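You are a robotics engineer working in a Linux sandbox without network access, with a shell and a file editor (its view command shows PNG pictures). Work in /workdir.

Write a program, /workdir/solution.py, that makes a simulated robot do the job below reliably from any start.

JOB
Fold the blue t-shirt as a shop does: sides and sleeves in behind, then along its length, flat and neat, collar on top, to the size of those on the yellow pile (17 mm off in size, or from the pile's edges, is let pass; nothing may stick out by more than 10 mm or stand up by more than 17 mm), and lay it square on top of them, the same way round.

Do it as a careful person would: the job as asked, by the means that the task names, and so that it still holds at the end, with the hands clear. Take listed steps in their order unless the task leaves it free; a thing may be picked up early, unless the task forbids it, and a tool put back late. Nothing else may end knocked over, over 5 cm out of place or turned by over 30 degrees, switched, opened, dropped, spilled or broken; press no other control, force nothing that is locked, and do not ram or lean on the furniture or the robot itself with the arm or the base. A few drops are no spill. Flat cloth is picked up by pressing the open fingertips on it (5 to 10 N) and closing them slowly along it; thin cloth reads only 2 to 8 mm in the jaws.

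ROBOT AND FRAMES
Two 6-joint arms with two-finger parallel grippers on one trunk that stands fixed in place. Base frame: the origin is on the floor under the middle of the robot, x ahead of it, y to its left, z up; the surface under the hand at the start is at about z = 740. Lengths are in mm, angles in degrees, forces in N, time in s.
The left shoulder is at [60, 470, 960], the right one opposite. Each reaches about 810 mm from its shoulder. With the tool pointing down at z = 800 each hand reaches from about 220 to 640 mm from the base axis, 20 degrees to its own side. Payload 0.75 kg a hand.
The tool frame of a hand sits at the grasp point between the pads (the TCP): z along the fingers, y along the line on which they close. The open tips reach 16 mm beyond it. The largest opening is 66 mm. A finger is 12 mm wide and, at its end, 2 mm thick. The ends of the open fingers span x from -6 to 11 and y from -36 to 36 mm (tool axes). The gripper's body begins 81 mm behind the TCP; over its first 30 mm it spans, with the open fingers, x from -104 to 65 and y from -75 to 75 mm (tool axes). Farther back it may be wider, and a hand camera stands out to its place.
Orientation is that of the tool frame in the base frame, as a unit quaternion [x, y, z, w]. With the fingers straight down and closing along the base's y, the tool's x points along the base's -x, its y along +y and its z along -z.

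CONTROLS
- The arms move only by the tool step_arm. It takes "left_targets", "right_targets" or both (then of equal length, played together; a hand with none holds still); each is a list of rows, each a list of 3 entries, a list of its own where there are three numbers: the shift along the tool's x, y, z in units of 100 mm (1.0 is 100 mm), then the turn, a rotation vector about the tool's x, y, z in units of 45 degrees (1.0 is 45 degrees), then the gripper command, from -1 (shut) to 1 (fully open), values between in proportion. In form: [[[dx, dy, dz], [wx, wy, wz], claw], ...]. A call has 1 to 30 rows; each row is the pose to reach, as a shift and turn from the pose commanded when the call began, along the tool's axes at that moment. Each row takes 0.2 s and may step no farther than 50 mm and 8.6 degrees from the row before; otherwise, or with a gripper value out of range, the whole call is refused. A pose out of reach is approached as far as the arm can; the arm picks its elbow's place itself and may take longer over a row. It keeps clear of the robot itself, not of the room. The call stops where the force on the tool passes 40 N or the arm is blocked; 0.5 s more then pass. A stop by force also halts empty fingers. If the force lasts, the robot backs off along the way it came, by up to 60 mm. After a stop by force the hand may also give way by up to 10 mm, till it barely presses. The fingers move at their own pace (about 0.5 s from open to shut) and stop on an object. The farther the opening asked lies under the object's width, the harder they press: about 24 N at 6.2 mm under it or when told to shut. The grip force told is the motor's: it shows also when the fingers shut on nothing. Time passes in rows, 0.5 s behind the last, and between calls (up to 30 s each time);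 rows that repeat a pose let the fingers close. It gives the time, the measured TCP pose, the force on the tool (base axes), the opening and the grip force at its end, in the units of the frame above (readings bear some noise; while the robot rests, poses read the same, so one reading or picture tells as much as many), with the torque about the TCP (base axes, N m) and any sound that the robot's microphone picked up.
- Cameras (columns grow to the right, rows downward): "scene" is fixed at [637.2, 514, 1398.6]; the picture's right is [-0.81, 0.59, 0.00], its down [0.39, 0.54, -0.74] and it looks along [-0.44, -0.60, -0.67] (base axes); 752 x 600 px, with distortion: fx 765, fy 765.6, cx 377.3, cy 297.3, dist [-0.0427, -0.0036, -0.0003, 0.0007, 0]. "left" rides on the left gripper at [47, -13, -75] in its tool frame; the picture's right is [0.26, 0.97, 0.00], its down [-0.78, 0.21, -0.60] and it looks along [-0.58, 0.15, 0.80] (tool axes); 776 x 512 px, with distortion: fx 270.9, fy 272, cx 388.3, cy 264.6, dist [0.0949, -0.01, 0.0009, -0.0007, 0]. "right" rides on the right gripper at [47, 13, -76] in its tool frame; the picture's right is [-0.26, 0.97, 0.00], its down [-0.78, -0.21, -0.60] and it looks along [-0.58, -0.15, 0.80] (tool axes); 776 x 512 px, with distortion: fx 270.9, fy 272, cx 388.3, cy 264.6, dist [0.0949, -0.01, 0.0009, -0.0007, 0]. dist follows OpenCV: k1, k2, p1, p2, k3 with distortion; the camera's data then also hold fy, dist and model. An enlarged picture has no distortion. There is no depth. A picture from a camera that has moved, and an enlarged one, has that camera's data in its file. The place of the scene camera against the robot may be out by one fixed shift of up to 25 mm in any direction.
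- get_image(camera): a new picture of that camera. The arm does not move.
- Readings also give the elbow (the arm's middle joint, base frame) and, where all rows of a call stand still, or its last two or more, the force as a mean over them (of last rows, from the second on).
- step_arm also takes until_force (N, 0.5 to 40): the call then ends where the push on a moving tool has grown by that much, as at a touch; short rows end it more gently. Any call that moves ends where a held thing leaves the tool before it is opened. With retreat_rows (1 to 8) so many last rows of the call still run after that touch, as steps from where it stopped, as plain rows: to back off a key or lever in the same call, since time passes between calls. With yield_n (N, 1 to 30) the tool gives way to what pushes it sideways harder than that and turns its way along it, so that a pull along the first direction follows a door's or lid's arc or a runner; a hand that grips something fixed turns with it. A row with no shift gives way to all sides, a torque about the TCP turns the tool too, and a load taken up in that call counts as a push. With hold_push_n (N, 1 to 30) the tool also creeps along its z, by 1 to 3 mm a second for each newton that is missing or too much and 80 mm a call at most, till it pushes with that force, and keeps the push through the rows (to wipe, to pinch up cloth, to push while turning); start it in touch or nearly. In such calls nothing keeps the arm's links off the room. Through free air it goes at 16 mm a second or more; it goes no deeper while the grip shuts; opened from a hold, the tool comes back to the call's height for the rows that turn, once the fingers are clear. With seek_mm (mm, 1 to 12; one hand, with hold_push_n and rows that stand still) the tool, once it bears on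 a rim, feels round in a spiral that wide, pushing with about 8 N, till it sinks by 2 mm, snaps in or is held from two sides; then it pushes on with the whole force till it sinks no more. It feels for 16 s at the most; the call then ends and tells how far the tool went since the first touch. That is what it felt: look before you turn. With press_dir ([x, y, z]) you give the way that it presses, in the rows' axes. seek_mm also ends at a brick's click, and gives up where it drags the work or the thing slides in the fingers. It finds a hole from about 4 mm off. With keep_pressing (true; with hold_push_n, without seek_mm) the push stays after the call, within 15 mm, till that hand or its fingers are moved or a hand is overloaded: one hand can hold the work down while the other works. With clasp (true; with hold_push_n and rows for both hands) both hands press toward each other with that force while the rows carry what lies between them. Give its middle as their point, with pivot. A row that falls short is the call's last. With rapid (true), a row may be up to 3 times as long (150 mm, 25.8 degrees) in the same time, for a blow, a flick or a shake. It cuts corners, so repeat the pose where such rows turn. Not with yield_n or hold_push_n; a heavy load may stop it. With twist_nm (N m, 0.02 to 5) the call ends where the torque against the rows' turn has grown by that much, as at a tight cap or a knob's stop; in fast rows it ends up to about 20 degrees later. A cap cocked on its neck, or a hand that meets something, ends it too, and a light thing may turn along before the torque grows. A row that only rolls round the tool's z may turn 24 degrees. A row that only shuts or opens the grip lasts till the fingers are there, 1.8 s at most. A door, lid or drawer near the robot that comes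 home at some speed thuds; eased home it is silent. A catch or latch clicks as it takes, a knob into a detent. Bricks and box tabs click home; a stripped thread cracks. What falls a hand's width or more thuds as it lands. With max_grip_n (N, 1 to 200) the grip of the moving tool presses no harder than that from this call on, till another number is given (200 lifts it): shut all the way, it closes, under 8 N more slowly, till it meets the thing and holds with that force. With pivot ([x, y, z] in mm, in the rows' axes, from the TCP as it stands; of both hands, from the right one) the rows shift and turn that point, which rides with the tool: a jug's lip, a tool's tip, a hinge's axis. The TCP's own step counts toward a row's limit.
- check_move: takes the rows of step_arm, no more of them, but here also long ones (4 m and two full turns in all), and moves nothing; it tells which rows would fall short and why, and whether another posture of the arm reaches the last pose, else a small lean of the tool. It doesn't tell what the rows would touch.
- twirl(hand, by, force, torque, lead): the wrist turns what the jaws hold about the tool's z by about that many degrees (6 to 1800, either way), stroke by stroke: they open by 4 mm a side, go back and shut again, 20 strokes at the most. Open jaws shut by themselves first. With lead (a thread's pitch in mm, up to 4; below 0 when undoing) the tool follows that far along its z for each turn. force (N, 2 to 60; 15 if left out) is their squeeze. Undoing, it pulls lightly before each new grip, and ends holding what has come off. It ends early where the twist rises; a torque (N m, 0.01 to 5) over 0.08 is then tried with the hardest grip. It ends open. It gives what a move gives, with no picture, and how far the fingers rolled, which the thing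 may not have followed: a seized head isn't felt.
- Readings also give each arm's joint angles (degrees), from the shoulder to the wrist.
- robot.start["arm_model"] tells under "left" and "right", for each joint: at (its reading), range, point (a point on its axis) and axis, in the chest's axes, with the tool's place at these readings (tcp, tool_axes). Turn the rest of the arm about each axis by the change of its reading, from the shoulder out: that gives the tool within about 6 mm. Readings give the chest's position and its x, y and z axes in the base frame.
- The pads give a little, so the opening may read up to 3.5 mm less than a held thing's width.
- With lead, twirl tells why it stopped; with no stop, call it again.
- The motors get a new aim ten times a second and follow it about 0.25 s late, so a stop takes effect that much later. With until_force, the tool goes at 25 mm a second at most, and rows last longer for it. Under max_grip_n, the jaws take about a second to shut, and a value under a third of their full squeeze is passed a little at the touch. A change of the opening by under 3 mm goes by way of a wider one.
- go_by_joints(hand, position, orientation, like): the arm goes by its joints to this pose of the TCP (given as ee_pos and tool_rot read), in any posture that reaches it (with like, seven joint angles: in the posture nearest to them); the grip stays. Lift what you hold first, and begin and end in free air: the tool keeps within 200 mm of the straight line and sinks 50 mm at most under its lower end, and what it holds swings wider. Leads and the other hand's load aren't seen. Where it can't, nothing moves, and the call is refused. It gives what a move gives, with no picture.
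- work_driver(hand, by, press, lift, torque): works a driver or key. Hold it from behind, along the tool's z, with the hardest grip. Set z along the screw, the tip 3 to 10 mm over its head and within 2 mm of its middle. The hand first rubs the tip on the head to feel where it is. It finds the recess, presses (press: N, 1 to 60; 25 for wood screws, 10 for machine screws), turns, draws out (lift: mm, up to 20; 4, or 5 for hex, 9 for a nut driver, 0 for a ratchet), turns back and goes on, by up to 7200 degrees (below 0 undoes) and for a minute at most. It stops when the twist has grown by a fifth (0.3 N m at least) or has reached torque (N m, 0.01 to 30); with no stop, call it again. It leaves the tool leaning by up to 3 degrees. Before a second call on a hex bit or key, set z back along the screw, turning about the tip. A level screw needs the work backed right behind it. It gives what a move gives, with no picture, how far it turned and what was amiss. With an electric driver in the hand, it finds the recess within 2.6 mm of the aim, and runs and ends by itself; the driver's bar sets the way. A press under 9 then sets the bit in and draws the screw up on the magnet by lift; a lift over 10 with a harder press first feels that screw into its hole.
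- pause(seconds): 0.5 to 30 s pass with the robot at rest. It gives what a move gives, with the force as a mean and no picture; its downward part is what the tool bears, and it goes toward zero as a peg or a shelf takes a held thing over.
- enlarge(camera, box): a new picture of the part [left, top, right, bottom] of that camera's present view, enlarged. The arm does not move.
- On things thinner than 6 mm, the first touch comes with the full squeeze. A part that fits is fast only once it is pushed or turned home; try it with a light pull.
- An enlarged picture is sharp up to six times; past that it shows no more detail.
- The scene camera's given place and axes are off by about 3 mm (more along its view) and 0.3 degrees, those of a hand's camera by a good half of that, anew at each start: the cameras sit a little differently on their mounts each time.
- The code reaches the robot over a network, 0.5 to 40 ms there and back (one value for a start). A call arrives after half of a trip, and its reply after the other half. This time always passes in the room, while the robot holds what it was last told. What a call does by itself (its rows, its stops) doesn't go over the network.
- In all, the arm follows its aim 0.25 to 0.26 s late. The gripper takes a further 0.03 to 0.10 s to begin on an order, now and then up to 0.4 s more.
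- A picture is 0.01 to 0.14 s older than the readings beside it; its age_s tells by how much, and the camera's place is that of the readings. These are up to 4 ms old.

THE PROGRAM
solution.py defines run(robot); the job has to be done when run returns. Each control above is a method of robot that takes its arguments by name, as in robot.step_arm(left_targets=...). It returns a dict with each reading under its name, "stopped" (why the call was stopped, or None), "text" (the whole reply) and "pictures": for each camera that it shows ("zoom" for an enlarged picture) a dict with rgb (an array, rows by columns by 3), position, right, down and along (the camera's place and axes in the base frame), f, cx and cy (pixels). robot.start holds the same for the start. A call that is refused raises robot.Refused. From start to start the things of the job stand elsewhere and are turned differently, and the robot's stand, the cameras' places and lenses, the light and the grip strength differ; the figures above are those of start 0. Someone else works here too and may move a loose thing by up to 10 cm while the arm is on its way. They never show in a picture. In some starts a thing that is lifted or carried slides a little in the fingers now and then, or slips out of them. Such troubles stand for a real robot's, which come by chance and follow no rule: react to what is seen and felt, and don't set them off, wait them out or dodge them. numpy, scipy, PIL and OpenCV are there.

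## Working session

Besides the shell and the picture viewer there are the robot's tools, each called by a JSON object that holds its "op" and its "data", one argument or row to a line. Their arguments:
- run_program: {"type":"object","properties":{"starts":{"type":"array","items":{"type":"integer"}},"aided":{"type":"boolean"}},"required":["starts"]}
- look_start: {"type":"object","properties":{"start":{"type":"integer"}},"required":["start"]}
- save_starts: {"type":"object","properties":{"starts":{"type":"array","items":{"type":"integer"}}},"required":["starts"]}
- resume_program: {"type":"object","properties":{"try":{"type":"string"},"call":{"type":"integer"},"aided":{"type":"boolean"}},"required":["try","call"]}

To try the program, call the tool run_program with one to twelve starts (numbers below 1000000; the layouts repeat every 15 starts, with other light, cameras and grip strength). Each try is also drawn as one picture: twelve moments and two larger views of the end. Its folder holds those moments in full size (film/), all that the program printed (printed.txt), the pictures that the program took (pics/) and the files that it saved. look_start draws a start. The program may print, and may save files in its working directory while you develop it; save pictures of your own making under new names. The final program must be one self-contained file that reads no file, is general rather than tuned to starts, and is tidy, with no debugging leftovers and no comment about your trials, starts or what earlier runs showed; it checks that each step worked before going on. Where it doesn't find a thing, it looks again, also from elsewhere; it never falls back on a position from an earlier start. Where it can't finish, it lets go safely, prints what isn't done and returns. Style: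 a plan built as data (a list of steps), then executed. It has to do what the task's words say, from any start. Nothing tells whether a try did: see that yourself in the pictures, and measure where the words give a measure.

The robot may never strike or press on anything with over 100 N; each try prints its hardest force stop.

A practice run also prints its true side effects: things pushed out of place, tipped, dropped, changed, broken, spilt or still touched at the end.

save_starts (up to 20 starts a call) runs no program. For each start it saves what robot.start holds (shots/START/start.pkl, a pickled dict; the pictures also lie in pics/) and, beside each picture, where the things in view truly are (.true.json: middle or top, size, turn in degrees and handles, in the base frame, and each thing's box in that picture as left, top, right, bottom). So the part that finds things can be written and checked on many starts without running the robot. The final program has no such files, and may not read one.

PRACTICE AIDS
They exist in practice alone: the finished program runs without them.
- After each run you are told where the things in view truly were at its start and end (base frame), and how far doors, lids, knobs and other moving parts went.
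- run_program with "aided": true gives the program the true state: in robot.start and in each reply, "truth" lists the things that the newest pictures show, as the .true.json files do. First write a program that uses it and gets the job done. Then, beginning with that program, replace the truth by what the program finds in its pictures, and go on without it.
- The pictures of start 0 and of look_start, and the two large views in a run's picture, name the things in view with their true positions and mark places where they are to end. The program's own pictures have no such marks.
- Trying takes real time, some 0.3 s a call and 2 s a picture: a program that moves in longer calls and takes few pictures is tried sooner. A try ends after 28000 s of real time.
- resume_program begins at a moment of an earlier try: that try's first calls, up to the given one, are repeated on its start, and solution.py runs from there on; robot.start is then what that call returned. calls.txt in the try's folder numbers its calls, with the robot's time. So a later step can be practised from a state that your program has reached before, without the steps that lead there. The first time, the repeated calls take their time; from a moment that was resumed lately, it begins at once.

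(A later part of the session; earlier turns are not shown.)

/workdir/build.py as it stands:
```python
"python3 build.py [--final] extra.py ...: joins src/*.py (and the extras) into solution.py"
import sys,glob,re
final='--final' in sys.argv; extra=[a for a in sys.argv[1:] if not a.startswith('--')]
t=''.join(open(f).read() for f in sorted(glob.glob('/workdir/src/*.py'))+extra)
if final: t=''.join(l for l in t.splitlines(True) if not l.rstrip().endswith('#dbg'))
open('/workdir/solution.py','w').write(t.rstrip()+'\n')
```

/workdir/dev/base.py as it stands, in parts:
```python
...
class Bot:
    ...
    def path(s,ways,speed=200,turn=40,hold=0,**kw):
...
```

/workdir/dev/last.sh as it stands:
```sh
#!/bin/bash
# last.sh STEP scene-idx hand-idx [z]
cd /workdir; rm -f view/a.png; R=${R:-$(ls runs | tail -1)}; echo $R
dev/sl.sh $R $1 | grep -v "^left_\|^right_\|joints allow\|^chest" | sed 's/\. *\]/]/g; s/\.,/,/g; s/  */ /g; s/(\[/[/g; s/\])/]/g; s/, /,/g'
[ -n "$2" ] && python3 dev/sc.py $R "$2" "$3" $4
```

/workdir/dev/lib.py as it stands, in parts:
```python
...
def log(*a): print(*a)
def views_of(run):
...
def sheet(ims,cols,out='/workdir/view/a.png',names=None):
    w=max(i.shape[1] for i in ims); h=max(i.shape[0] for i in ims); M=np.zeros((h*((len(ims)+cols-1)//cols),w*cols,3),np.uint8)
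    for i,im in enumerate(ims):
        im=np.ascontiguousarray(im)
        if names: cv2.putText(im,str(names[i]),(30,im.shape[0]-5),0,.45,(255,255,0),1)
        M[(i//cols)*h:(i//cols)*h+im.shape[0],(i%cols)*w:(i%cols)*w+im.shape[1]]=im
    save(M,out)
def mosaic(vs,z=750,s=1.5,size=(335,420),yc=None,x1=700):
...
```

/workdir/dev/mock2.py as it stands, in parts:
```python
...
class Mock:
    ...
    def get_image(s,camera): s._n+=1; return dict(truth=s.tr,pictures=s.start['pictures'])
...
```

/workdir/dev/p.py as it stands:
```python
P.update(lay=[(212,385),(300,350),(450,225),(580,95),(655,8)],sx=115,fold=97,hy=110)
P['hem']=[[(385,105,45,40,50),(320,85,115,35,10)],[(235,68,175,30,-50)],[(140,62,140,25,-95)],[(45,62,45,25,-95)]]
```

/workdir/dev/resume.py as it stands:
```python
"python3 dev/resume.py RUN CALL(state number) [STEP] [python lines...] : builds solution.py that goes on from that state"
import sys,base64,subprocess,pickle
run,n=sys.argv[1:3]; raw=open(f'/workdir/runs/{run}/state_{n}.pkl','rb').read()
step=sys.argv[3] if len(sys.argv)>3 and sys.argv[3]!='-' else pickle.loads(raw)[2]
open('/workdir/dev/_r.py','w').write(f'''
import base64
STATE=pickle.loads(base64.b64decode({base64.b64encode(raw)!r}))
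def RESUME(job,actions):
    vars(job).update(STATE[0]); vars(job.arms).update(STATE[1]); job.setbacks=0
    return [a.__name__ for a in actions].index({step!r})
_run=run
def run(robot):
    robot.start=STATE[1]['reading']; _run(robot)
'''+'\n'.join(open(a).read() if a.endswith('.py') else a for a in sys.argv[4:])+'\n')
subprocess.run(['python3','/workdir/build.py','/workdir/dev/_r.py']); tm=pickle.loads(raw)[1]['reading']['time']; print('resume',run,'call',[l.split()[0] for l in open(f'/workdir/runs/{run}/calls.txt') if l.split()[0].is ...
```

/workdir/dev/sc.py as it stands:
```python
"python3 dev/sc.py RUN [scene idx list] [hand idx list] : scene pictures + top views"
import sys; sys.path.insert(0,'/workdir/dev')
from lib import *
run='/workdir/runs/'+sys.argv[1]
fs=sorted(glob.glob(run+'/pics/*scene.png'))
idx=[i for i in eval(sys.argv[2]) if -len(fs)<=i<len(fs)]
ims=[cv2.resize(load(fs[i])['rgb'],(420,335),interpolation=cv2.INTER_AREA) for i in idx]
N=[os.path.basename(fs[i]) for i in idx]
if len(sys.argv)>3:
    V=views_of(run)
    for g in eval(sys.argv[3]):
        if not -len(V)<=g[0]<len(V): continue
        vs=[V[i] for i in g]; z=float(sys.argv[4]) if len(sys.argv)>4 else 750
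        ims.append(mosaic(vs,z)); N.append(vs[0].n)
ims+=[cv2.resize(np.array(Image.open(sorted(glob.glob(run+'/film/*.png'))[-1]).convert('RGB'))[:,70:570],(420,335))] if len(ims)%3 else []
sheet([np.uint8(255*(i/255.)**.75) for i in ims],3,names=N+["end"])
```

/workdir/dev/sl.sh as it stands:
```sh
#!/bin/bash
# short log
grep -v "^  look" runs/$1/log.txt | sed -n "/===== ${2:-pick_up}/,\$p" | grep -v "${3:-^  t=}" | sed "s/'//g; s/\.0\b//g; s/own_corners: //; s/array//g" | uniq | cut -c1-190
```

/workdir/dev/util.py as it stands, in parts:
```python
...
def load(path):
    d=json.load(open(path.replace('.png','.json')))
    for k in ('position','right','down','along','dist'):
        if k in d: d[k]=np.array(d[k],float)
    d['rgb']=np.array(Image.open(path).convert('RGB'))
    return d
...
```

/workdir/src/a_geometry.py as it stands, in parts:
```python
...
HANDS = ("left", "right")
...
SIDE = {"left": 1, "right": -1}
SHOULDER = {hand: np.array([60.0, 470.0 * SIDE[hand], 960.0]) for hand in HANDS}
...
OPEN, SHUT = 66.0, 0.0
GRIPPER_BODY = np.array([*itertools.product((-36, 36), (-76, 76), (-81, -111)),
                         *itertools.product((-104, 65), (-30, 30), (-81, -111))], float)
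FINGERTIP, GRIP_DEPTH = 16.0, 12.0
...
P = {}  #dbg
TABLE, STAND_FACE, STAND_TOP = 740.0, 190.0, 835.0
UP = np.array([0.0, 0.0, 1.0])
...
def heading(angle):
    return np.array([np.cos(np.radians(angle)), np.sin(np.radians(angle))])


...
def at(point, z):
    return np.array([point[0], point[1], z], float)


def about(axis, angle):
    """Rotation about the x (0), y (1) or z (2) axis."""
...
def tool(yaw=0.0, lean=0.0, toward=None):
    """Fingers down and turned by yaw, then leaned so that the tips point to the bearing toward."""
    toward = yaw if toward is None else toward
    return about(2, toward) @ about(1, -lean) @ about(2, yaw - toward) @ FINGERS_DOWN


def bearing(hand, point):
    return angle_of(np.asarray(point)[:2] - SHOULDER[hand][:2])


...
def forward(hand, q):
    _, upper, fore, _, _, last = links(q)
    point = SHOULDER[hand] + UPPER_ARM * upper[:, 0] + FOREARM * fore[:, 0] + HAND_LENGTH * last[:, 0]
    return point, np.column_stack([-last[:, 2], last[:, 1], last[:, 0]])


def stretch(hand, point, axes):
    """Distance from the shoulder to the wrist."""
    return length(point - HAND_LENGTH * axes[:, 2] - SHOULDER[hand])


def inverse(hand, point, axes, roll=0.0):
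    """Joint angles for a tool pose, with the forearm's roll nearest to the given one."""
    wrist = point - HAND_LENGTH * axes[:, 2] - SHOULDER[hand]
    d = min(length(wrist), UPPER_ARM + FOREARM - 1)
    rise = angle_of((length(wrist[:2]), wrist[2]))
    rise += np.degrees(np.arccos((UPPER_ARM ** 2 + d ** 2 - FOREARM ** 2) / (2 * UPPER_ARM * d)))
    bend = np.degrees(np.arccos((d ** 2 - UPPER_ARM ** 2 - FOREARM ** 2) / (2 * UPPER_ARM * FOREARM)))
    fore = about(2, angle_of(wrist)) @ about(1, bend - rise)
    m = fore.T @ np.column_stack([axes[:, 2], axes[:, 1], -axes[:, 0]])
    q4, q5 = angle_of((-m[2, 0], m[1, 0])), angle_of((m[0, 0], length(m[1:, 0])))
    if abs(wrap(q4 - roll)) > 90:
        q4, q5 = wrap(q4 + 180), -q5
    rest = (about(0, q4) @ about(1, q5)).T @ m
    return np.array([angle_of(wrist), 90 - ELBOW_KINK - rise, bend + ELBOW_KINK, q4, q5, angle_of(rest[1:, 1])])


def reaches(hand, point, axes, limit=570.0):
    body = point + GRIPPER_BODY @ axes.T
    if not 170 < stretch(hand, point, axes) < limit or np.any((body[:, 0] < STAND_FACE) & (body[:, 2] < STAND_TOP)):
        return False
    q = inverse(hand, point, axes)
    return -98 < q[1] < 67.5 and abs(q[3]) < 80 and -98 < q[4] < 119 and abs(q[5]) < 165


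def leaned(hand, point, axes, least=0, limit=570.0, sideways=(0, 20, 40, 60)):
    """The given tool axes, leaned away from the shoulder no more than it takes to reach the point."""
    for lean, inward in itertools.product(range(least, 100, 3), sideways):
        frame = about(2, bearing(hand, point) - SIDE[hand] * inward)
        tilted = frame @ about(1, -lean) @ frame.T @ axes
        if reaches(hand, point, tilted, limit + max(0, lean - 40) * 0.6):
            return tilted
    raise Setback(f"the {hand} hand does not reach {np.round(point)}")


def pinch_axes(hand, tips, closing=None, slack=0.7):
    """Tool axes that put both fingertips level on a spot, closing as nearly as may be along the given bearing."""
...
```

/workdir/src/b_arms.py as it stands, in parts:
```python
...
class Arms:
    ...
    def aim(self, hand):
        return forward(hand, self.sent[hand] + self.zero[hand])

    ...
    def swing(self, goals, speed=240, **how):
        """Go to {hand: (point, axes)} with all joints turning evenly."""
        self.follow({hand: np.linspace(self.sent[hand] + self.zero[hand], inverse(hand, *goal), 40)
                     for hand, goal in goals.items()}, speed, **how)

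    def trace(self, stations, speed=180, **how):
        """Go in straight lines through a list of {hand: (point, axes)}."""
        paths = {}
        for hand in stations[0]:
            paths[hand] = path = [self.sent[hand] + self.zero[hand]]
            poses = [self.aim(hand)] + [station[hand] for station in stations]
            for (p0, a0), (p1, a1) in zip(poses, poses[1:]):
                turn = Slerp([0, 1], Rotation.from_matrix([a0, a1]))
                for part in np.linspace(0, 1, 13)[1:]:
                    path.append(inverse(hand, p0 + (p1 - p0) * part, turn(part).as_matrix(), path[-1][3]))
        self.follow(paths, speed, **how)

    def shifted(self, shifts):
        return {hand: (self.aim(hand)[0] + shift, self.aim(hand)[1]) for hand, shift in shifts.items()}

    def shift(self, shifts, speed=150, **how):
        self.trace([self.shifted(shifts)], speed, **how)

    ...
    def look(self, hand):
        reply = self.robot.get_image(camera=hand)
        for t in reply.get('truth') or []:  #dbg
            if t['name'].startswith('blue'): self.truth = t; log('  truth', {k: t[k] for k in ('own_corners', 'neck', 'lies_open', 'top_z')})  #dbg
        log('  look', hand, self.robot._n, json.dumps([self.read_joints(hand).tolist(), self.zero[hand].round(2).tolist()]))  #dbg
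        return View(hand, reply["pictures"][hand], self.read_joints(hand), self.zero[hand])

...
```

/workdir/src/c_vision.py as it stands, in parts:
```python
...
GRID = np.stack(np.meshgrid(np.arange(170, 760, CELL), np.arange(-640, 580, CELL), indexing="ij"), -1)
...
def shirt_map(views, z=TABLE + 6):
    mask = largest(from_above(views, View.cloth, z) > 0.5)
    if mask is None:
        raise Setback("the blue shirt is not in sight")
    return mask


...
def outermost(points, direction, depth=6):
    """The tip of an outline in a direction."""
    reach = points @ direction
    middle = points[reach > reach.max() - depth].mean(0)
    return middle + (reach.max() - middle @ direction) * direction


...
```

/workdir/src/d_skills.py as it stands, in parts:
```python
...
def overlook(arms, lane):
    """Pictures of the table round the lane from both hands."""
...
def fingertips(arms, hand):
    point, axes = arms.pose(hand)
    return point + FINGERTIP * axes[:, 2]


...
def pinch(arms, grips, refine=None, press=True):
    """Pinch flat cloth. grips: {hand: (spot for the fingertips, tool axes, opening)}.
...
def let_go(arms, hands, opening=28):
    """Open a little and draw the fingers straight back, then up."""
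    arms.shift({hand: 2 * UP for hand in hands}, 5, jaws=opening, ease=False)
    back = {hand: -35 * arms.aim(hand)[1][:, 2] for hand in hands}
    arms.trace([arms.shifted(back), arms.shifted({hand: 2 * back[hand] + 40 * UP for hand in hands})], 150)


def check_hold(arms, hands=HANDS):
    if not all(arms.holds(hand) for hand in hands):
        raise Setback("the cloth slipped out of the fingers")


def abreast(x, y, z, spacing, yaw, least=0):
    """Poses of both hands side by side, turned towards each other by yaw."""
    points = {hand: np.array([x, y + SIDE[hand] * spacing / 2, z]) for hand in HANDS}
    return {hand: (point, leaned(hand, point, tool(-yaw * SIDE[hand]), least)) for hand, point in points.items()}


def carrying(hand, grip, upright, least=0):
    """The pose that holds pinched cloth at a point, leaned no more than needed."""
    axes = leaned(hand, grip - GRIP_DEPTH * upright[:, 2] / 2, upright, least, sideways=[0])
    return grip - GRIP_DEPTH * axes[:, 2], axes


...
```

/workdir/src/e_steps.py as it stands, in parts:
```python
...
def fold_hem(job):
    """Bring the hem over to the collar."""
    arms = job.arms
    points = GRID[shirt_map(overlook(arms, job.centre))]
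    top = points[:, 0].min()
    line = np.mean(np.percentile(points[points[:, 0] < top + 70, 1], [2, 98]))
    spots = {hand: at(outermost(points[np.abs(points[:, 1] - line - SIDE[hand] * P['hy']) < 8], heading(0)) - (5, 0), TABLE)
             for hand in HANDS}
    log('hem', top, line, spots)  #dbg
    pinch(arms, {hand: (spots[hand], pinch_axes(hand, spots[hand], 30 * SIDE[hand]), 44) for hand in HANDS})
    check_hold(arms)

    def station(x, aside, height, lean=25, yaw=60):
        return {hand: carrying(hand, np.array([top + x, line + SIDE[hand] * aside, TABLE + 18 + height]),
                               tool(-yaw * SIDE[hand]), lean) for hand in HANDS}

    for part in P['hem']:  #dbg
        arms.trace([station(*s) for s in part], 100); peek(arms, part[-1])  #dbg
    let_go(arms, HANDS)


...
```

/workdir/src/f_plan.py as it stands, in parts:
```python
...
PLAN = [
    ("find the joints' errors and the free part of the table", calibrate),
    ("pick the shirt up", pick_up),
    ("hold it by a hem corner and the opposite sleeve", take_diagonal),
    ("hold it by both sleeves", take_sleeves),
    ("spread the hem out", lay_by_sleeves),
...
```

```bash
cd /workdir; tail -12 runs/045_start7/log.txt | grep "t=" | cut -c1-160; python3 - <<'E'
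s=open('src/a_geometry.py').read()
s=s.replace('''def inverse(hand, point, axes, roll=0.0):
    """Joint angles for a tool pose, with the forearm's roll nearest to the given one."""''','''def inverse(hand, point, axes, roll=0.0):
    """Joint angles for a tool pose, with the forearm's roll nearest to the given one."""''')
s=s.replace('''def reaches(hand''','''def roll_limit(q):
    """A nearly straight wrist tilts sideways only by spinning the forearm; this much of that is allowed."""
    bent, sideways = np.abs(q[4] * heading(q[3]))
    return 3 * bent + 6 * max(0.0, sideways - 15)


def easy_inverse(hand, point, axes):
    """Joint angles that put the tool on the point and give up some sideways tilt where the wrist is straight."""
    q = inverse(hand, point, axes)
    excess = q[3] - np.clip(q[3], -roll_limit(q), roll_limit(q))
    if excess:
        q[3:] = q[3] - excess, q[4] * heading(excess)[0], q[5] + excess
        for _ in range(4):
            q[:3] = inverse(hand, point, forward(hand, q)[1])[:3]
    return q


def reaches(hand''')
s=s.replace("abs(q[3]) < 80 and","abs(q[3]) < min(80, roll_limit(q) + 1) and")
s=s.replace("def leaned(hand, point, axes, least=0, limit=570.0, sideways=(0, 20, 40, 60)):","def leaned(hand, point, axes, least=0, limit=570.0):")
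s=s.replace('''    for lean, inward in itertools.product(range(least, 100, 3), sideways):
        frame = about(2, bearing(hand, point) - SIDE[hand] * inward)
''','''    frame = about(2, bearing(hand, point))
    for lean in range(least, 100, 2):
''')
open('src/a_geometry.py','w').write(s)
s=open('src/b_arms.py').read()
s=s.replace("path.append(inverse(hand, p0 + (p1 - p0) * part, turn(part).as_matrix(), path[-1][3]))","path.append(easy_inverse(hand, p0 + (p1 - p0) * part, turn(part).as_matrix()))")
s=s.replace("inverse(hand, *goal), 40)","easy_inverse(hand, *goal), 40)")
open('src/b_arms.py','w').write(s)
s=open('src/d_skills.py').read()
s=s.replace(", least, sideways=[0])",", least)")
open('src/d_skills.py','w').write(s)
E
cat dev/mock2.py | head -70; cat dev/stubs.py | head -40
```

```text
"kinematic dry run of solution.py"
import sys,runpy,pickle,os,numpy as np,json,glob
from scipy.spatial.transform import Rotation as Rot
os.chdir('/tmp')
B=runpy.run_path('/workdir/solution.py')
class Mock:
    class Refused(Exception): pass
    def __init__(s):
        s.start=pickle.load(open('/workdir/shots/7/start.pkl','rb')); s.st=dict(s.start); s._n=0
        s.tr=json.load(open(glob.glob('/workdir/shots/7/pics/*scene*.true.json')[0]))['things']
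        s.start['truth']=s.tr; s.roll={'left':0,'right':0}
    def put(s,h,p,R):
        q=B['inverse'](h,p,R.as_matrix(),s.roll[h]); s.roll[h]=q[3]; m=-B['SIDE'][h]
        s.st[h+'_ee_pos']=list(p); s.st[h+'_tool_rot']=list(R.as_quat()); s.st[h+'_joint angles']=list(np.insert(q*[m,1,1,m,1,m],2,0)); return q
    def step_arm(s,left_targets=None,right_targets=None,**kw):
        s._n+=1; s.st=dict(s.st)
        for h,T in (('left',left_targets),('right',right_targets)):
            if not T: continue
            p0=np.array(s.st[h+'_ee_pos']); R0=Rot.from_quat(s.st[h+'_tool_rot']); pp,RR=p0,R0; bad=0
            assert len(T)<=30
            for d,w,g in T:
                p=p0+R0.apply(np.array(d)*100); R=R0*Rot.from_rotvec(np.array(w)*45,degrees=True)
                k=3 if kw.get('rapid') else 1
                assert np.linalg.norm(p-pp)<=50*k and (RR.inv()*R).magnitude()*57.296<=8.6*k,(s._n,h,p,pp,(RR.inv()*R).magnitude()*57.296)
                q=s.put(h,p,R)
                if not B['reaches'](h,p,R.as_matrix(),600) and not bad: bad=1; print('call',s._n,h,'reach?',np.round(p),np.round(q),round(B['stretch'](h,p,R.as_matrix())))
                pp,RR=p,R
            s.st[h+'_width']=max(2,33*(g+1)); s.st[h+'_ft_force']=[0,0,max(0,760-p[2])]
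        s.st['time']+=.5+.2*len(left_targets or right_targets); s.st['text']=''
        return s.st
    def get_image(s,camera): s._n+=1; return dict(truth=s.tr,pictures=s.start['pictures'])
    def pause(s,seconds): return s.st
    def go_by_joints(s,hand,position,orientation,like=None): s._n+=1; s.st=dict(s.st); s.put(hand,np.array(position),Rot.from_quat(orientation)); return s.st
G=B['run'].__globals__
for lane in eval(os.environ.get('LANES','(20,-100,-220)')):
    GRID=G['GRID']
    G['free_lane']=lambda v:lane
    G['joint_zeros']=lambda v:np.array([-1,0,0,5,-2,2.])
    G['hanging_cloth']=lambda v,top:top+np.array([[0,0,-z] for z in range(200,490)],float)
    blob=lambda *a:np.linalg.norm(GRID-(410,max(lane,-170)+60),axis=-1)<100
    G['shirt_map']=blob; G['from_above']=lambda *a:blob()*1.
    if os.path.exists('/workdir/dev/stubs.py'): exec(open('/workdir/dev/stubs.py').read())
    m=Mock(); B['run'](m); print('mock ok',lane,m.st['time'])

G['print_area']=lambda *a:0
G['shirt_map']=lambda *a:(np.abs(GRID[...,0]-380)<130)&(np.abs(GRID[...,1]-max(lane,-170))<150)
G['MOST_STEPS']=9
_o=G.setdefault('_outermost',G['outermost'])
G['outermost']=lambda p,d,depth=6:_o(p,d,depth)+((0,-100*(-1)**m._n) if depth==12 else 0)
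```

```bash
cd /workdir; python3 dev/resume.py 040_start7 36 fold_flaps dev/p.py dev/q1.py
```

```text
resume 040_start7 call ['138'] fold_flaps
```

{"op": "resume_program", "data": {
  "try": "040_start7",
  "call": 138,
  "aided": true
}}

```text
start 7: the program ran to its end; ended at 334 s after 59 calls; force stops 0; side effects: none; picture: runs/046_start7/film.png
truly, at the start (base frame, mm): blue t-shirt middle [423.0, 50.0, 768.0], its own corners (two of the hem, then the upper outer ends) [[493.0, 16.0, 742.0], [396.0, 16.0, 741.0], [459.0, 129.0, 741.0], [460.0, 83.0, 777.0]], the middle of its top edge [447.0, 87.0, 769.0], 22% lying open; folded yellow t-shirt middle [399.0, 338.0, 771.0], turned -90.0 degrees; folded yellow t-shirt middle [409.0, 341.0, 750.0], turned -93.0 degrees; red tape gun middle [539.0, -306.0, 769.0], turned 10.0 degrees
truly, at the end (base frame, mm): blue t-shirt middle [310.0, -19.0, 755.0], its own corners (two of the hem, then the upper outer ends) [[232.0, -40.0, 786.0], [166.0, 4.0, 754.0], [311.0, 26.0, 751.0], [309.0, -54.0, 751.0]], the middle of its top edge [231.0, -10.0, 742.0], 24% lying open
truly, parts that move: brown carton left wall turns from 90 (shut) to 0 (open) degrees: 2 at the start, 2 to 2 on the way, 2 at the end; light switch rocker turns from -7 (shut) to 7 (open) degrees: 7 at the start, 7 to 7 on the way, 7 at the end; brown carton left top flap turns from 90 (shut) to 0 (open) degrees: 0 at the start, 0 to 0 on the way, 0 at the end; brown carton front top flap turns from 90 (shut) to 0 (open) degrees: 0 at the start, 0 to 0 on the way, 0 at the end; brown carton left bottom flap turns from 90 (shut) to 0 (open) degrees: 0 at the start, 0 to 0 on the way, 0 at the end; brown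 carton front bottom flap turns from 90 (shut) to 0 (open) degrees: 0 at the start, 0 to 0 on the way, 0 at the end
```

```bash
cd /workdir; dev/last.sh fold_flaps "[1,2,3,4,5]" "[range(4,8),range(8,12),range(12,16)]" 755
```

```text
046_start7
===== fold_flaps call 1 t 244.2
 truth {[[614,-178,744],[638,115,752],[318,24,758],[329,-55,769]],neck: [236,-13,742],lies_open: 0.58,top_z: 781}
hem 220 -27 [626.3 103.3 740] 47.17543923922483
pinch miss {left: [-0.4,-0.3,4.2]}
peek left [[620,-1,765],[ 296,-200,1157]] [[[621,-173,743],[626,1,775],[322,27,758],[332,-53,769]],[236,-13,742],787]
 truth {[[621,-173,743],[632,17,769],[322,28,759],[332,-53,770]],neck: [236,-13,742],lies_open: 0.52,top_z: 780}
hem 220 -26 [ 619.2 -165.3 740] -64.20286785976606
pinch miss {right: [ 1. ,-0.2,6.8]}
peek right [[ 297,133,1151],[621,-31,763]] [[[624,-29,758],[635,20,769],[322,27,758],[341,-54,770]],[237,-13,742],780]
===== fold_hem call 33 t 289
 truth {[[619,-38,768],[633,13,769],[322,27,758],[340,-54,770]],neck: [237,-13,742],lies_open: 0.48,top_z: 780}
hem 220 -26 {left: [631. ,23.1,740],right: [639. ,-75.5,740]}
pinch miss {left: [ 3.4,-1.7,11.2],right: [ 2.5,0.8,12]}
peek (205,52,175,30,55) [[422,26,908],[425,-75,913]] [[[427,-42,921],[425,31,926],[327,26,759],[346,-54,770]],[242,-13,742],931]
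peek (110,52,100,25,60) [[335,27,841],[333,-80,845]] [[[337,-50,853],[338,31,859],[327,26,759],[340,-54,767]],[242,-13,742],864]
peek (35,52,30,25,60) [[256,25,783],[256,-76,784]] [[[259,-50,792],[260,29,801],[310,26,751],[309,-54,750]],[231,-10,742],806]
===== take_packet call 53 t 329.8
 truth {[[232,-40,786],[166,4,754],[311,26,751],[309,-54,751]],neck: [231,-10,742],lies_open: 0.24,top_z: 792}
peek end [[ 297,135,1150],[ 296,-198,1156]] [[[232,-40,786],[166,4,754],[311,26,751],[309,-54,751]],[231,-10,742],792]
===== end call 60
```

View /workdir/view/a.png

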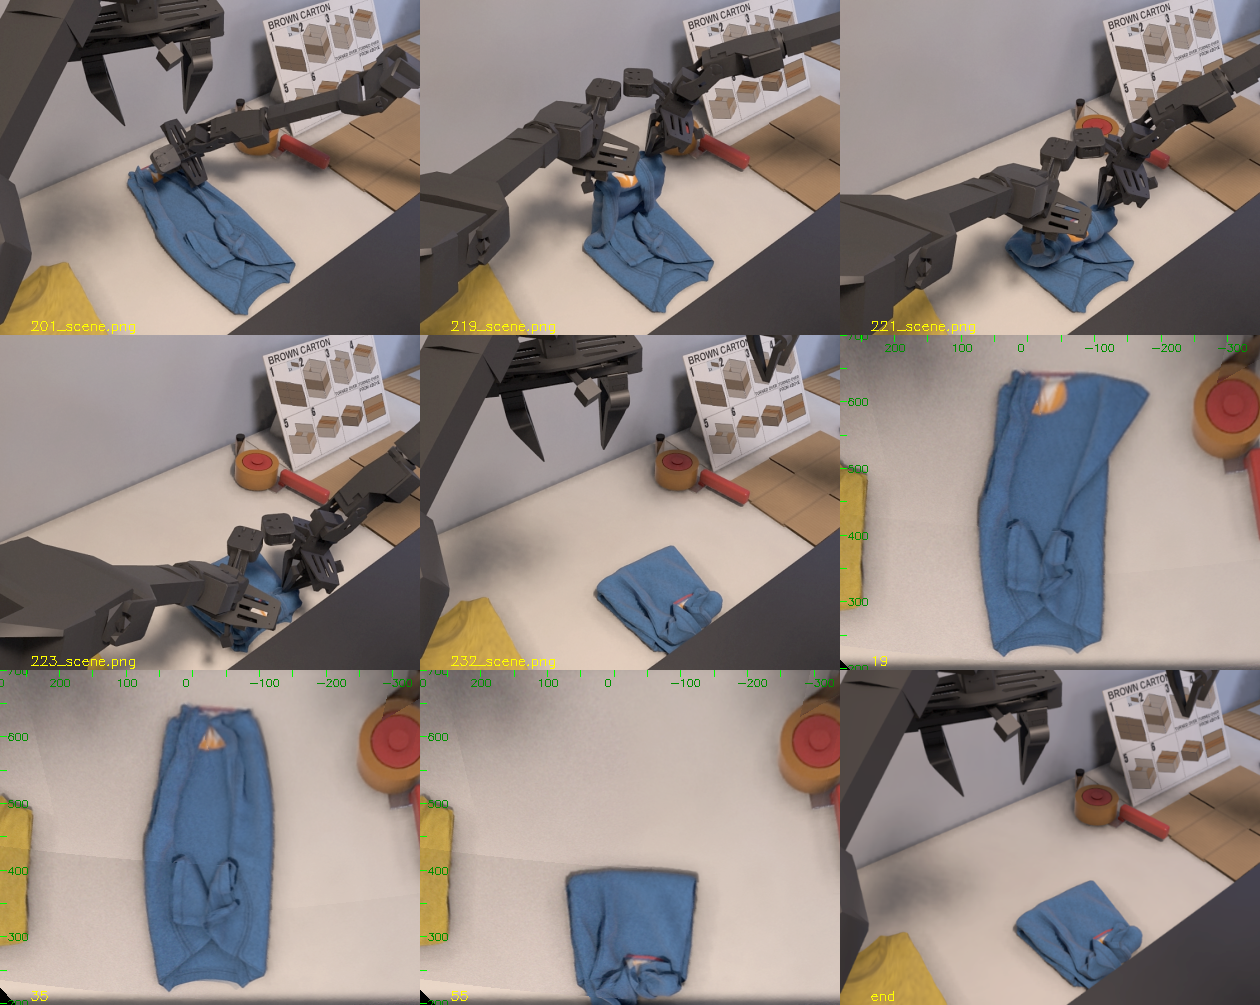

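```bash
cd /workdir; cat >> dev/q1.py <<'E'
P['hem']=[[(380,50,25,45,42),(320,50,70,45,45),(240,50,100,45,50)],[(150,50,80,45,60)],[(90,50,50,45,62)],[(50,50,25,45,65)]]
def peek(arms, tag):
    T = [t for t in arms.robot.get_image(camera='scene').get('truth') or [] if t['name'].startswith('blue')]
    log('peek', tag, [fingertips(arms, h).round() for h in HANDS], *[[t[k] for k in ('own_corners', 'neck', 'top_z')] for t in T])
E
python3 dev/resume.py 046_start7 33 - dev/p.py dev/q1.py
cat > dev/sc.py <<'E'
"python3 dev/sc.py RUN [scene idx list] [hand idx list] z : scene pictures + top views"
import sys; sys.path.insert(0,'/workdir/dev')
from lib import *
run='/workdir/runs/'+sys.argv[1]
fs=sorted(glob.glob(run+'/pics/*scene.png'))
idx=[i for i in eval(sys.argv[2]) if -len(fs)<=i<len(fs)]
def crop(im):
    l=np.log(im+6.); m=ndimage.binary_opening(l[...,2]-l[...,0]>.55,iterations=2); r,c=np.nonzero(m)
    if len(r)<50 or os.environ.get('FULL'): return cv2.resize(im,(420,335),interpolation=cv2.INTER_AREA)
    r0=int(np.clip(np.median(r)-190,0,im.shape[0]-335)); c0=int(np.clip(np.median(c)-210,0,im.shape[1]-420)); return im[r0:r0+335,c0:c0+420]
ims=[crop(load(fs[i])['rgb']) for i in idx]
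N=[os.path.basename(fs[i]) for i in idx]
if len(sys.argv)>3:
    V=views_of(run)
    for g in eval(sys.argv[3]):
        if not -len(V)<=g[0]<len(V): continue
        vs=[V[i] for i in g]; z=float(sys.argv[4]) if len(sys.argv)>4 else 750
        ims.append(mosaic(vs,z)); N.append(vs[0].n)
if not ims: ims=[cv2.resize(np.array(Image.open(sorted(glob.glob(run+'/film/*.png'))[-1]).convert('RGB'))[:,70:570],(420,335))]
sheet([np.uint8(255*(i/255.)**.75) for i in ims],min(3,len(ims)),names=N+['end'])
E
```

```text
resume 046_start7 call ['170'] fold_hem
```

{"op": "resume_program", "data": {
  "try": "046_start7",
  "call": 170,
  "aided": true
}}

```text
start 7: the program ran to its end; ended at 294 s after 6 calls; force stops 0; side effects: none; picture: runs/047_start7/film.png
truly, at the start (base frame, mm): blue t-shirt middle [423.0, 50.0, 768.0], its own corners (two of the hem, then the upper outer ends) [[493.0, 16.0, 742.0], [396.0, 16.0, 741.0], [459.0, 129.0, 741.0], [460.0, 83.0, 777.0]], the middle of its top edge [447.0, 87.0, 769.0], 22% lying open; folded yellow t-shirt middle [399.0, 338.0, 771.0], turned -90.0 degrees; folded yellow t-shirt middle [409.0, 341.0, 750.0], turned -93.0 degrees; red tape gun middle [539.0, -306.0, 769.0], turned 10.0 degrees
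truly, at the end (base frame, mm): blue t-shirt middle [433.0, -16.0, 749.0], its own corners (two of the hem, then the upper outer ends) [[619.0, -38.0, 768.0], [633.0, 13.0, 769.0], [322.0, 27.0, 758.0], [340.0, -54.0, 770.0]], the middle of its top edge [237.0, -13.0, 742.0], 48% lying open
truly, parts that move: brown carton left wall turns from 90 (shut) to 0 (open) degrees: 2 at the start, 2 to 2 on the way, 2 at the end; brown carton left top flap turns from 90 (shut) to 0 (open) degrees: 0 at the start, 0 to 0 on the way, 0 at the end; brown carton front top flap turns from 90 (shut) to 0 (open) degrees: 0 at the start, 0 to 0 on the way, 0 at the end; light switch rocker turns from -7 (shut) to 7 (open) degrees: 7 at the start, 7 to 7 on the way, 7 at the end
fold it along its length: the left hand cannot pinch at [633.  22. 740.]
```

```bash
cd /workdir; dev/last.sh fold_hem "[0,1,2,3,4]" "[range(-4,0)]" 765
```

```text
047_start7
===== fold_hem call 1 t 289
 truth {[[619,-38,768],[633,13,769],[322,27,758],[340,-54,770]],neck: [237,-13,742],lies_open: 0.48,top_z: 780}
hem 220 -26 {left: [633. ,21.8,740],right: [639. ,-75.7,740]}
SETBACK the left hand cannot pinch at [633. 22. 740]
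```

View /workdir/view/a.png

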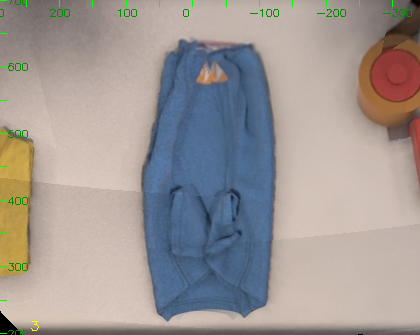

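```bash
cd /workdir; sed -i 's/heading(0)) - (5, 0), TABLE)/heading(0)) - (10, 0), TABLE)/' src/e_steps.py; cat > dev/q2.py <<'E'
def flip_packet(job):
    arms = job.arms
    points = GRID[shirt_map(overlook(arms, job.centre), TABLE + 15)]
    top = np.percentile(points[:, 0], 0.5)
    line = np.mean(np.percentile(points[points[:, 0] < top + 90, 1], [1, 99]))
    spots = {h: at(outermost(points[np.abs(points[:, 1] - line - SIDE[h] * P['py']) < 8], heading(180)) + (P['px'], 0), TABLE) for h in HANDS}
    log('packet', top, line, spots, points[:, 0].max())
    pinch(arms, {h: (spots[h], P['pax'](h, spots[h]), OPEN) for h in HANDS})
    log('widths', [arms.reading[h + '_width'] for h in HANDS])
    check_hold(arms)
    ax = {h: arms.aim(h)[1] for h in HANDS}
    def station(x, height, lean=0):
        return {h: carrying(h, np.array([x, line + SIDE[h] * P['py'], TABLE + 10 + height]), ax[h], lean) for h in HANDS}
    for part in P['flip']:
        arms.trace([station(*s) for s in part], 100); peek(arms, part[-1])
    let_go(arms, HANDS)
    overlook(arms, job.centre); peek(arms, 'flipped')
PLAN[-1] = ('y', flip_packet)
P.update(py=65, px=24, pax=lambda h, s: tool(-50 * SIDE[h], 20),
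  flip=[[(260,60),(330,200),(350,260)],[(360,200),(420,150)],[(480,90),(550,30)]])
E
python3 dev/resume.py 046_start7 33 - dev/p.py dev/q1.py dev/q2.py
```

```text
resume 046_start7 call ['170'] fold_hem
```

{"op": "resume_program", "data": {
  "try": "046_start7",
  "call": 170,
  "aided": true
}}

```text
start 7: the program ran to its end; ended at 316 s after 17 calls; force stops 0; side effects: boat tee is still touched; picture: runs/048_start7/film.png
truly, at the start (base frame, mm): blue t-shirt middle [423.0, 50.0, 768.0], its own corners (two of the hem, then the upper outer ends) [[493.0, 16.0, 742.0], [396.0, 16.0, 741.0], [459.0, 129.0, 741.0], [460.0, 83.0, 777.0]], the middle of its top edge [447.0, 87.0, 769.0], 22% lying open; folded yellow t-shirt middle [399.0, 338.0, 771.0], turned -90.0 degrees; folded yellow t-shirt middle [409.0, 341.0, 750.0], turned -93.0 degrees; red tape gun middle [539.0, -306.0, 769.0], turned 10.0 degrees
truly, at the end (base frame, mm): blue t-shirt middle [356.0, -16.0, 759.0], its own corners (two of the hem, then the upper outer ends) [[295.0, -22.0, 792.0], [318.0, 28.0, 813.0], [327.0, 25.0, 756.0], [330.0, -56.0, 752.0]], the middle of its top edge [245.0, -16.0, 742.0], 26% lying open; folded yellow t-shirt middle [399.0, 338.0, 771.0], turned -90.0 degrees; folded yellow t-shirt middle [409.0, 341.0, 750.0], turned -93.0 degrees; red tape gun middle [539.0, -306.0, 769.0], turned 10.0 degrees; brown carton left wall middle [345.0, -455.0, 749.0], turned to 2.0 degrees (shut 90.0, open 0.0); brown carton left bottom flap middle [255.0, -455.0, 749.0], turned to 0.0 degrees (shut 90.0, open 0.0); brown carton left top flap middle [435.0, -455.0, 749.0], turned to 0.0 degrees (shut 90.0, open 0.0); brown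 carton middle [345.0, -490.0, 742.0], turned -90.0 degrees; brown carton front bottom flap middle [251.0, -490.0, 742.0], turned to 0.0 degrees (shut 90.0, open 0.0); brown carton front top flap middle [439.0, -490.0, 742.0], turned to 0.0 degrees (shut 90.0, open 0.0)
truly, parts that move: brown carton left top flap turns from 90 (shut) to 0 (open) degrees: 0 at the start, 0 to 0 on the way, 0 at the end; light switch rocker turns from -7 (shut) to 7 (open) degrees: 7 at the start, 7 to 7 on the way, 7 at the end; brown carton front top flap turns from 90 (shut) to 0 (open) degrees: 0 at the start, 0 to 0 on the way, 0 at the end; brown carton left wall turns from 90 (shut) to 0 (open) degrees: 2 at the start, 2 to 2 on the way, 2 at the end; brown carton left bottom flap turns from 90 (shut) to 0 (open) degrees: 0 at the start, 0 to 0 on the way, 0 at the end; brown carton front bottom flap turns from 90 (shut) to 0 (open) degrees: 0 at the start, 0 to 0 on the way, 0 at the end
fold it along its length: the left hand does not reach [270.  24. 789.]
```

```bash
cd /workdir; dev/last.sh fold_hem "[0,1,2,3,4,5,7]" "[range(4,8),range(8,12)]" 765
```

```text
048_start7
===== fold_hem call 1 t 289
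 truth {[[619,-38,768],[633,13,769],[322,27,758],[340,-54,770]],neck: [237,-13,742],lies_open: 0.48,top_z: 780}
hem 220 -26 {left: [628. ,21.6,740],right: [634,-76,740]}
pinch miss {left: [ 2.6,-0.6,10.3],right: [ 0.9,1.1,12.6]}
peek (240,50,100,45,50) [[458,23,834],[457,-74,839]] [[[451,-20,838],[465,30,851],[330,25,758],[350,-56,770]],[246,-15,742],859]
peek (150,50,80,45,60) [[370,23,820],[370,-75,823]] [[[357,-23,818],[376,27,837],[330,25,758],[349,-56,770]],[246,-16,742],842]
peek (90,50,50,45,62) [[310,23,797],[311,-74,802]] [[[295,-22,792],[318,28,813],[327,25,756],[330,-56,752]],[245,-16,742],822]
SETBACK the left hand does not reach [270. 24. 789]
```

View /workdir/view/a.png

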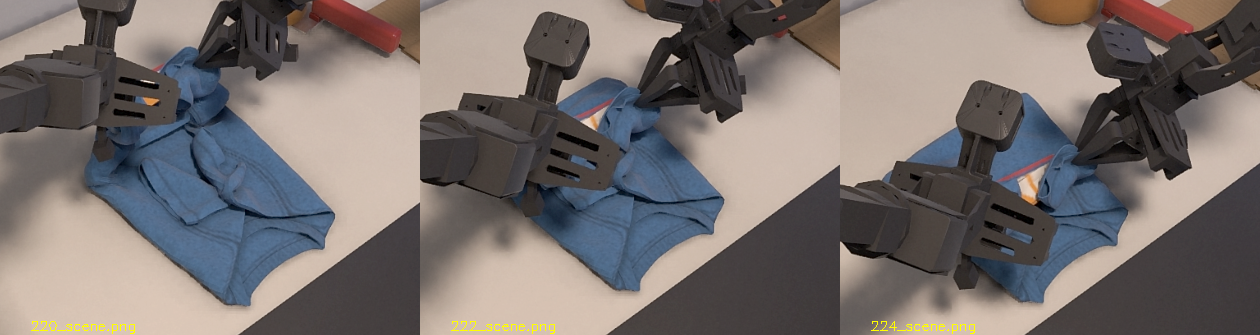

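```bash
cd /workdir; cat > dev/q2.py <<'E'
def fold_hem(job):
    arms = job.arms
    points = GRID[shirt_map(overlook(arms, job.centre))]
    top = points[:, 0].min()
    line = np.mean(np.percentile(points[points[:, 0] < top + 70, 1], [2, 98]))
    spots = {hand: at(outermost(points[np.abs(points[:, 1] - line - SIDE[hand] * P['hy']) < 8], heading(0)) - (P['hx'], 0), TABLE)
             for hand in HANDS}
    spots['left'][1] += 6
    log('hem', top, line, spots)
    pinch(arms, {hand: (spots[hand], pinch_axes(hand, spots[hand], 30 * SIDE[hand]), P['ho']) for hand in HANDS})
    check_hold(arms)
    def station(x, aside, height, lean=25, yaw=60):
        return {hand: carrying(hand, np.array([x, line + SIDE[hand] * aside, TABLE + 18 + height]),
                               tool(-yaw * SIDE[hand]), lean) for hand in HANDS}
    for part in P['hem']:
        arms.trace([station(*s) for s in part], 100); peek(arms, part[-1])
    arms.shift({hand: 2 * UP for hand in HANDS}, 5, jaws=24, ease=False)
    arms.trace([arms.shifted({h: np.array([-70, 0, 12]) for h in HANDS}), arms.shifted({h: np.array([-80, 30 * SIDE[h], 90]) for h in HANDS})], 100)

def flip_packet(job):
    arms, h = job.arms, 'left'
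    points = GRID[shirt_map(overlook(arms, job.centre), TABLE + 12)]
    peek(arms, 'packet')
    top = np.percentile(points[:, 0], 0.5)
    line = np.mean(np.percentile(points[points[:, 0] < top + 90, 1], [1, 99]))
    spot = at(outermost(points[np.abs(points[:, 1] - line) < 8], heading(180)) + (P['px'], 0), TABLE + 6)
    log('packet', top, line, spot, points[:, 0].max())
    ax = about(1, -P['tilt']) @ tool(-90, 15)
    pinch(arms, {h: (spot, ax, OPEN)})
    log('widths', [arms.reading[h + '_width'] for h in HANDS])
    check_hold(arms, [h])
    def station(x, y, z, tilt=0):
        a = about(1, -tilt) @ tool(-90, 0)
        p = np.array([x, y, z]) - FINGERTIP * a[:, 2]
        return {h: (p, leaned(h, p, a))}
    arms.trace([station(spot[0] + 15, line, 800, 20), station(spot[0] + 70, line, 960, 10), station(spot[0] + 70, line + 30, 1020)], 100); peek(arms, 'hang')
    for part in P['flip']:
        arms.trace([station(*s) for s in part], 100); peek(arms, part[-1])
    arms.shift({h: 2 * UP}, 5, jaws=40, ease=False)
    arms.trace([arms.shifted({h: np.array([45, 0, 20])}), arms.shifted({h: np.array([45, 0, 100])})], 100)
    views = []
    for x, y in ((330, 338), (400, 260), (400, 420)):
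        arms.swing({h: (np.array([x, y, 1080.]), tool(0, 0))}, jaws=OPEN); views.append(arms.look(h))
    peek(arms, 'flipped')
PLAN[-2:] = [('x', fold_hem), ('y', flip_packet)]
P.update(hx=8, ho=36, px=26, tilt=18,
  flip=[[(290,338,1020),(295,338,965),(370,338,900,-10)],[(470,338,825,-15)]])
P['hem']=[[(615,52,40,45,42),(600,52,120,45,42),(585,52,165,45,42)],[(520,52,130,40,45),(440,52,80,35,55)],[(385,52,35,30,60)]]
E
python3 dev/resume.py 046_start7 33 - dev/p.py dev/q1.py dev/q2.py
```

```text
resume 046_start7 call ['170'] fold_hem
```

{"op": "resume_program", "data": {
  "try": "046_start7",
  "call": 170,
  "aided": true
}}

```text
start 7: the program ran to its end; ended at 330 s after 31 calls; force stops 0; side effects: none; picture: runs/049_start7/film.png
truly, at the start (base frame, mm): blue t-shirt middle [423.0, 50.0, 768.0], its own corners (two of the hem, then the upper outer ends) [[493.0, 16.0, 742.0], [396.0, 16.0, 741.0], [459.0, 129.0, 741.0], [460.0, 83.0, 777.0]], the middle of its top edge [447.0, 87.0, 769.0], 22% lying open; folded yellow t-shirt middle [399.0, 338.0, 771.0], turned -90.0 degrees; folded yellow t-shirt middle [409.0, 341.0, 750.0], turned -93.0 degrees; red tape gun middle [539.0, -306.0, 769.0], turned 10.0 degrees
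truly, at the end (base frame, mm): blue t-shirt middle [379.0, -17.0, 754.0], its own corners (two of the hem, then the upper outer ends) [[360.0, -23.0, 789.0], [316.0, 27.0, 776.0], [327.0, 27.0, 758.0], [346.0, -51.0, 768.0]], the middle of its top edge [243.0, -11.0, 742.0], 30% lying open; folded yellow t-shirt middle [399.0, 338.0, 771.0], turned -90.0 degrees; folded yellow t-shirt middle [409.0, 341.0, 750.0], turned -93.0 degrees; red tape gun middle [539.0, -306.0, 769.0], turned 10.0 degrees; brown carton left bottom flap middle [255.0, -455.0, 749.0], turned to 0.0 degrees (shut 90.0, open 0.0); brown carton left wall middle [345.0, -455.0, 749.0], turned to 2.0 degrees (shut 90.0, open 0.0)
truly, parts that move: brown carton left top flap turns from 90 (shut) to 0 (open) degrees: 0 at the start, 0 to 0 on the way, 0 at the end; light switch rocker turns from -7 (shut) to 7 (open) degrees: 7 at the start, 7 to 7 on the way, 7 at the end; brown carton left wall turns from 90 (shut) to 0 (open) degrees: 2 at the start, 2 to 2 on the way, 2 at the end; brown carton front top flap turns from 90 (shut) to 0 (open) degrees: 0 at the start, 0 to 0 on the way, 0 at the end; brown carton left bottom flap turns from 90 (shut) to 0 (open) degrees: 0 at the start, 0 to 0 on the way, 0 at the end; brown carton front bottom flap turns from 90 (shut) to 0 (open) degrees: 0 at the start, 0 to 0 on the way, 0 at the end
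y: a move was cut short
```

```bash
cd /workdir; dev/last.sh fold_hem "[0,1,2,3,4,5,6]" "[range(4,8),range(8,11)]" 770
```

```text
049_start7
===== fold_hem call 1 t 289
 truth {[[619,-38,768],[633,13,769],[322,27,758],[340,-54,770]],neck: [237,-13,742],lies_open: 0.48,top_z: 780}
hem 220 -26 {left: [630. ,28.4,740],right: [636. ,-75.7,740]}
pinch miss {left: [ 2.7,-1.7,11.1],right: [ 1.9,1.1,13.7]}
peek (585,52,165,45,42) [[584,28,889],[588,-79,895]] [[[584,-21,894],[590,30,901],[332,26,758],[350,-54,770]],[246,-13,742],905]
peek (440,52,80,35,55) [[438,27,816],[440,-78,817]] [[[442,-24,818],[444,27,827],[332,26,759],[350,-54,770]],[246,-13,742],828]
peek (385,52,35,30,60) [[385,26,783],[385,-78,785]] [[[389,-26,787],[391,25,794],[327,26,759],[348,-52,771]],[243,-11,742],795]
===== flip_packet call 20 t 320.3
 truth {[[360,-23,789],[316,27,776],[327,27,758],[346,-51,768]],neck: [243,-11,742],lies_open: 0.3,top_z: 806}
peek packet [[ 298,134,1152],[ 296,-199,1156]] [[[360,-23,789],[316,27,776],[327,27,758],[346,-51,768]],[243,-11,742],806]
packet 236 -24 [268. -23.7 746] 486
STOP time: 330.4
left hand out of reach,approached as far as the arm can: row 3 (row 3: the arm would meet the robots body; short by 12 mm and 0 degrees)
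take_aim refused left
SETBACK a move was cut short
```

View /workdir/view/a.png

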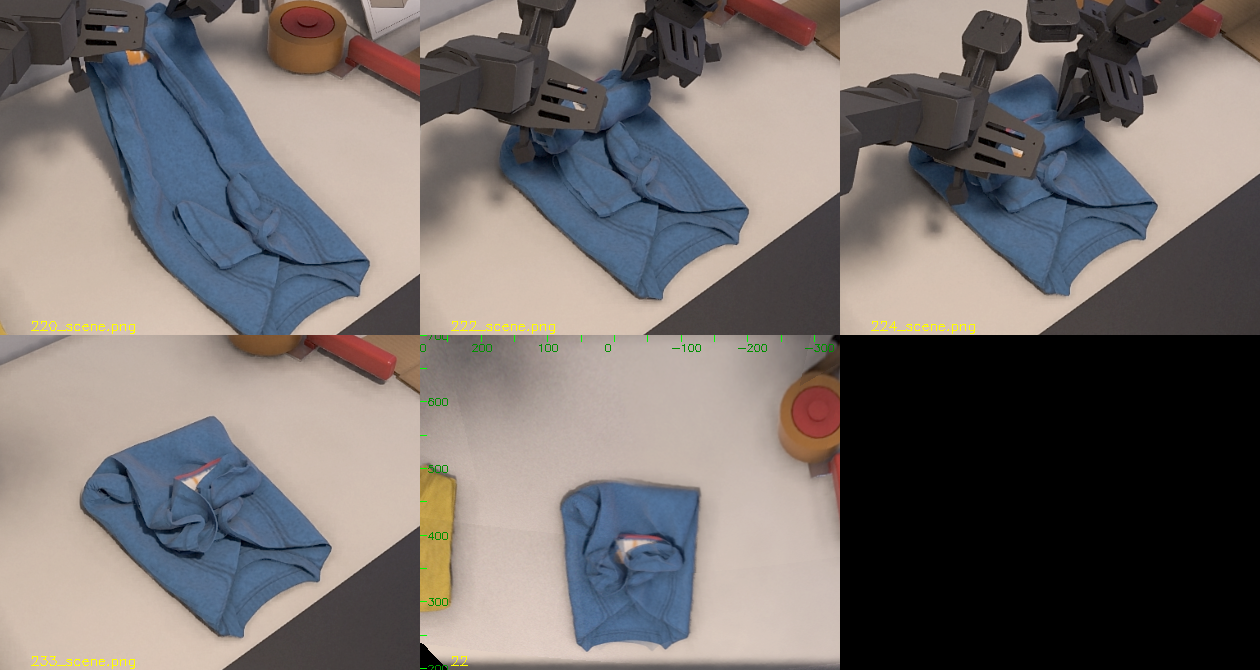

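```bash
cd /workdir; cat > dev/v2.py <<'E'
import sys; sys.path.insert(0,'/workdir/dev')
from lib import *
h='left'
for lean in (45,55):
  print('lean',lean)
  for x,y,z,yaw,roll in ((580,70,770,65,-90),(580,70,770,78,-90),(560,70,770,85,-90),(540,70,850,80,-50),(440,70,900,85,0),(340,70,850,90,50),(310,70,790,90,90),(290,85,770,90,90),(290,85,770,90,-90),(440,425,810,90,-90),(560,240,810,90,-90)):
    ax=tool(-yaw,lean)@about(2,roll); p=np.array([x,y,z])-16*ax[:,2]
    q=inverse(h,p,ax); 
    if q[4]<0: q=inverse(h,p,ax,q[3]+180)
    print((x,y,z,yaw,roll),q.round(),round(stretch(h,p,ax)))
h='right'
for lean in (55,65,72):
  for r in (740,760,780):
    for roll in (90,):
        ax=tool(68,lean)@about(2,roll); p=at(SHOULDER[h][:2]+r*heading(62),810)-16*ax[:,2]
        print(lean,r,inverse(h,p,ax).round(),round(stretch(h,p,ax)),round(min((p+GRIPPER_BODY@ax.T)[:,2])))
E
python3 dev/v2.py | cut -c1-200
```

```text
lean 45
(580, 70, 770, 65, -90) [-30.  53.  71. -57.  29. -10.] 527
(580, 70, 770, 78, -90) [-27.  58.  61. -54.  43.  -4.] 550
(560, 70, 770, 85, -90) [-27.  58.  62. -54.  48.   2.] 548
(540, 70, 850, 80, -50) [-29.  43.  73. -52.  44.  33.] 520
(440, 70, 900, 85, 0) [-34.  26.  95. -55.  42.  88.] 452
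(340, 70, 850, 90, 50) [-41.  21. 115. -74.  34. 159.] 376
(310, 70, 790, 90, 90) [ -45.   28.  120.  -96.   30. -138.] 352
(290, 85, 770, 90, 90) [ -45.   29.  125. -107.   31. -126.] 329
(290, 85, 770, 90, -90) [ -45.   29.  125. -107.   31.   54.] 329
(440, 425, 810, 90, -90) [ 16.  30. 110. -48.  66.  47.] 395
(560, 240, 810, 90, -90) [ -9.  45.  78. -53.  61.  20.] 506
lean 55
(580, 70, 770, 65, -90) [-28.  54.  77. -89.  29.  22.] 510
(580, 70, 770, 78, -90) [-25.  59.  66. -74.  43.  16.] 538
(560, 70, 770, 85, -90) [-25.  59.  66. -71.  49.  18.] 538
(540, 70, 850, 80, -50) [-27.  44.  79. -72.  44.  53.] 503
(440, 70, 900, 85, 0) [-32.  26. 100. -75.  43. 108.] 433
(340, 70, 850, 90, 50) [ -39.   24.  119.  -95.   40. -178.] 358
(310, 70, 790, 90, 90) [ -42.   31.  123. -112.   41. -119.] 338
(290, 85, 770, 90, 90) [ -42.   33.  128. -119.   44. -110.] 317
(290, 85, 770, 90, -90) [ -42.   33.  128. -119.   44.   70.] 317
(440, 425, 810, 90, -90) [ 19.  35. 108. -54.  73.  53.] 403
(560, 240, 810, 90, -90) [ -6.  48.  79. -64.  65.  29.] 504
55 740 [60. 60. 54. 30. 13. 56.] 565 803
55 760 [60. 66. 41. 20. 19. 66.] 585 803
55 780 [60. 78. 18. 13. 30. 74.] 605 803
65 740 [ 60.  60.  61. -50. -10. 136.] 549 782
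65 760 [ 60.  65.  52. -82.  -7. 169.] 569 782
65 780 [60. 71. 39. 52.  9. 35.] 589 782
72 740 [ 60.  61.  64. -25. -19. 111.] 543 768
72 760 [ 60.  66.  55. -33. -15. 119.] 563 768
72 780 [ 60.  71.  43. -51. -10. 138.] 582 768
```

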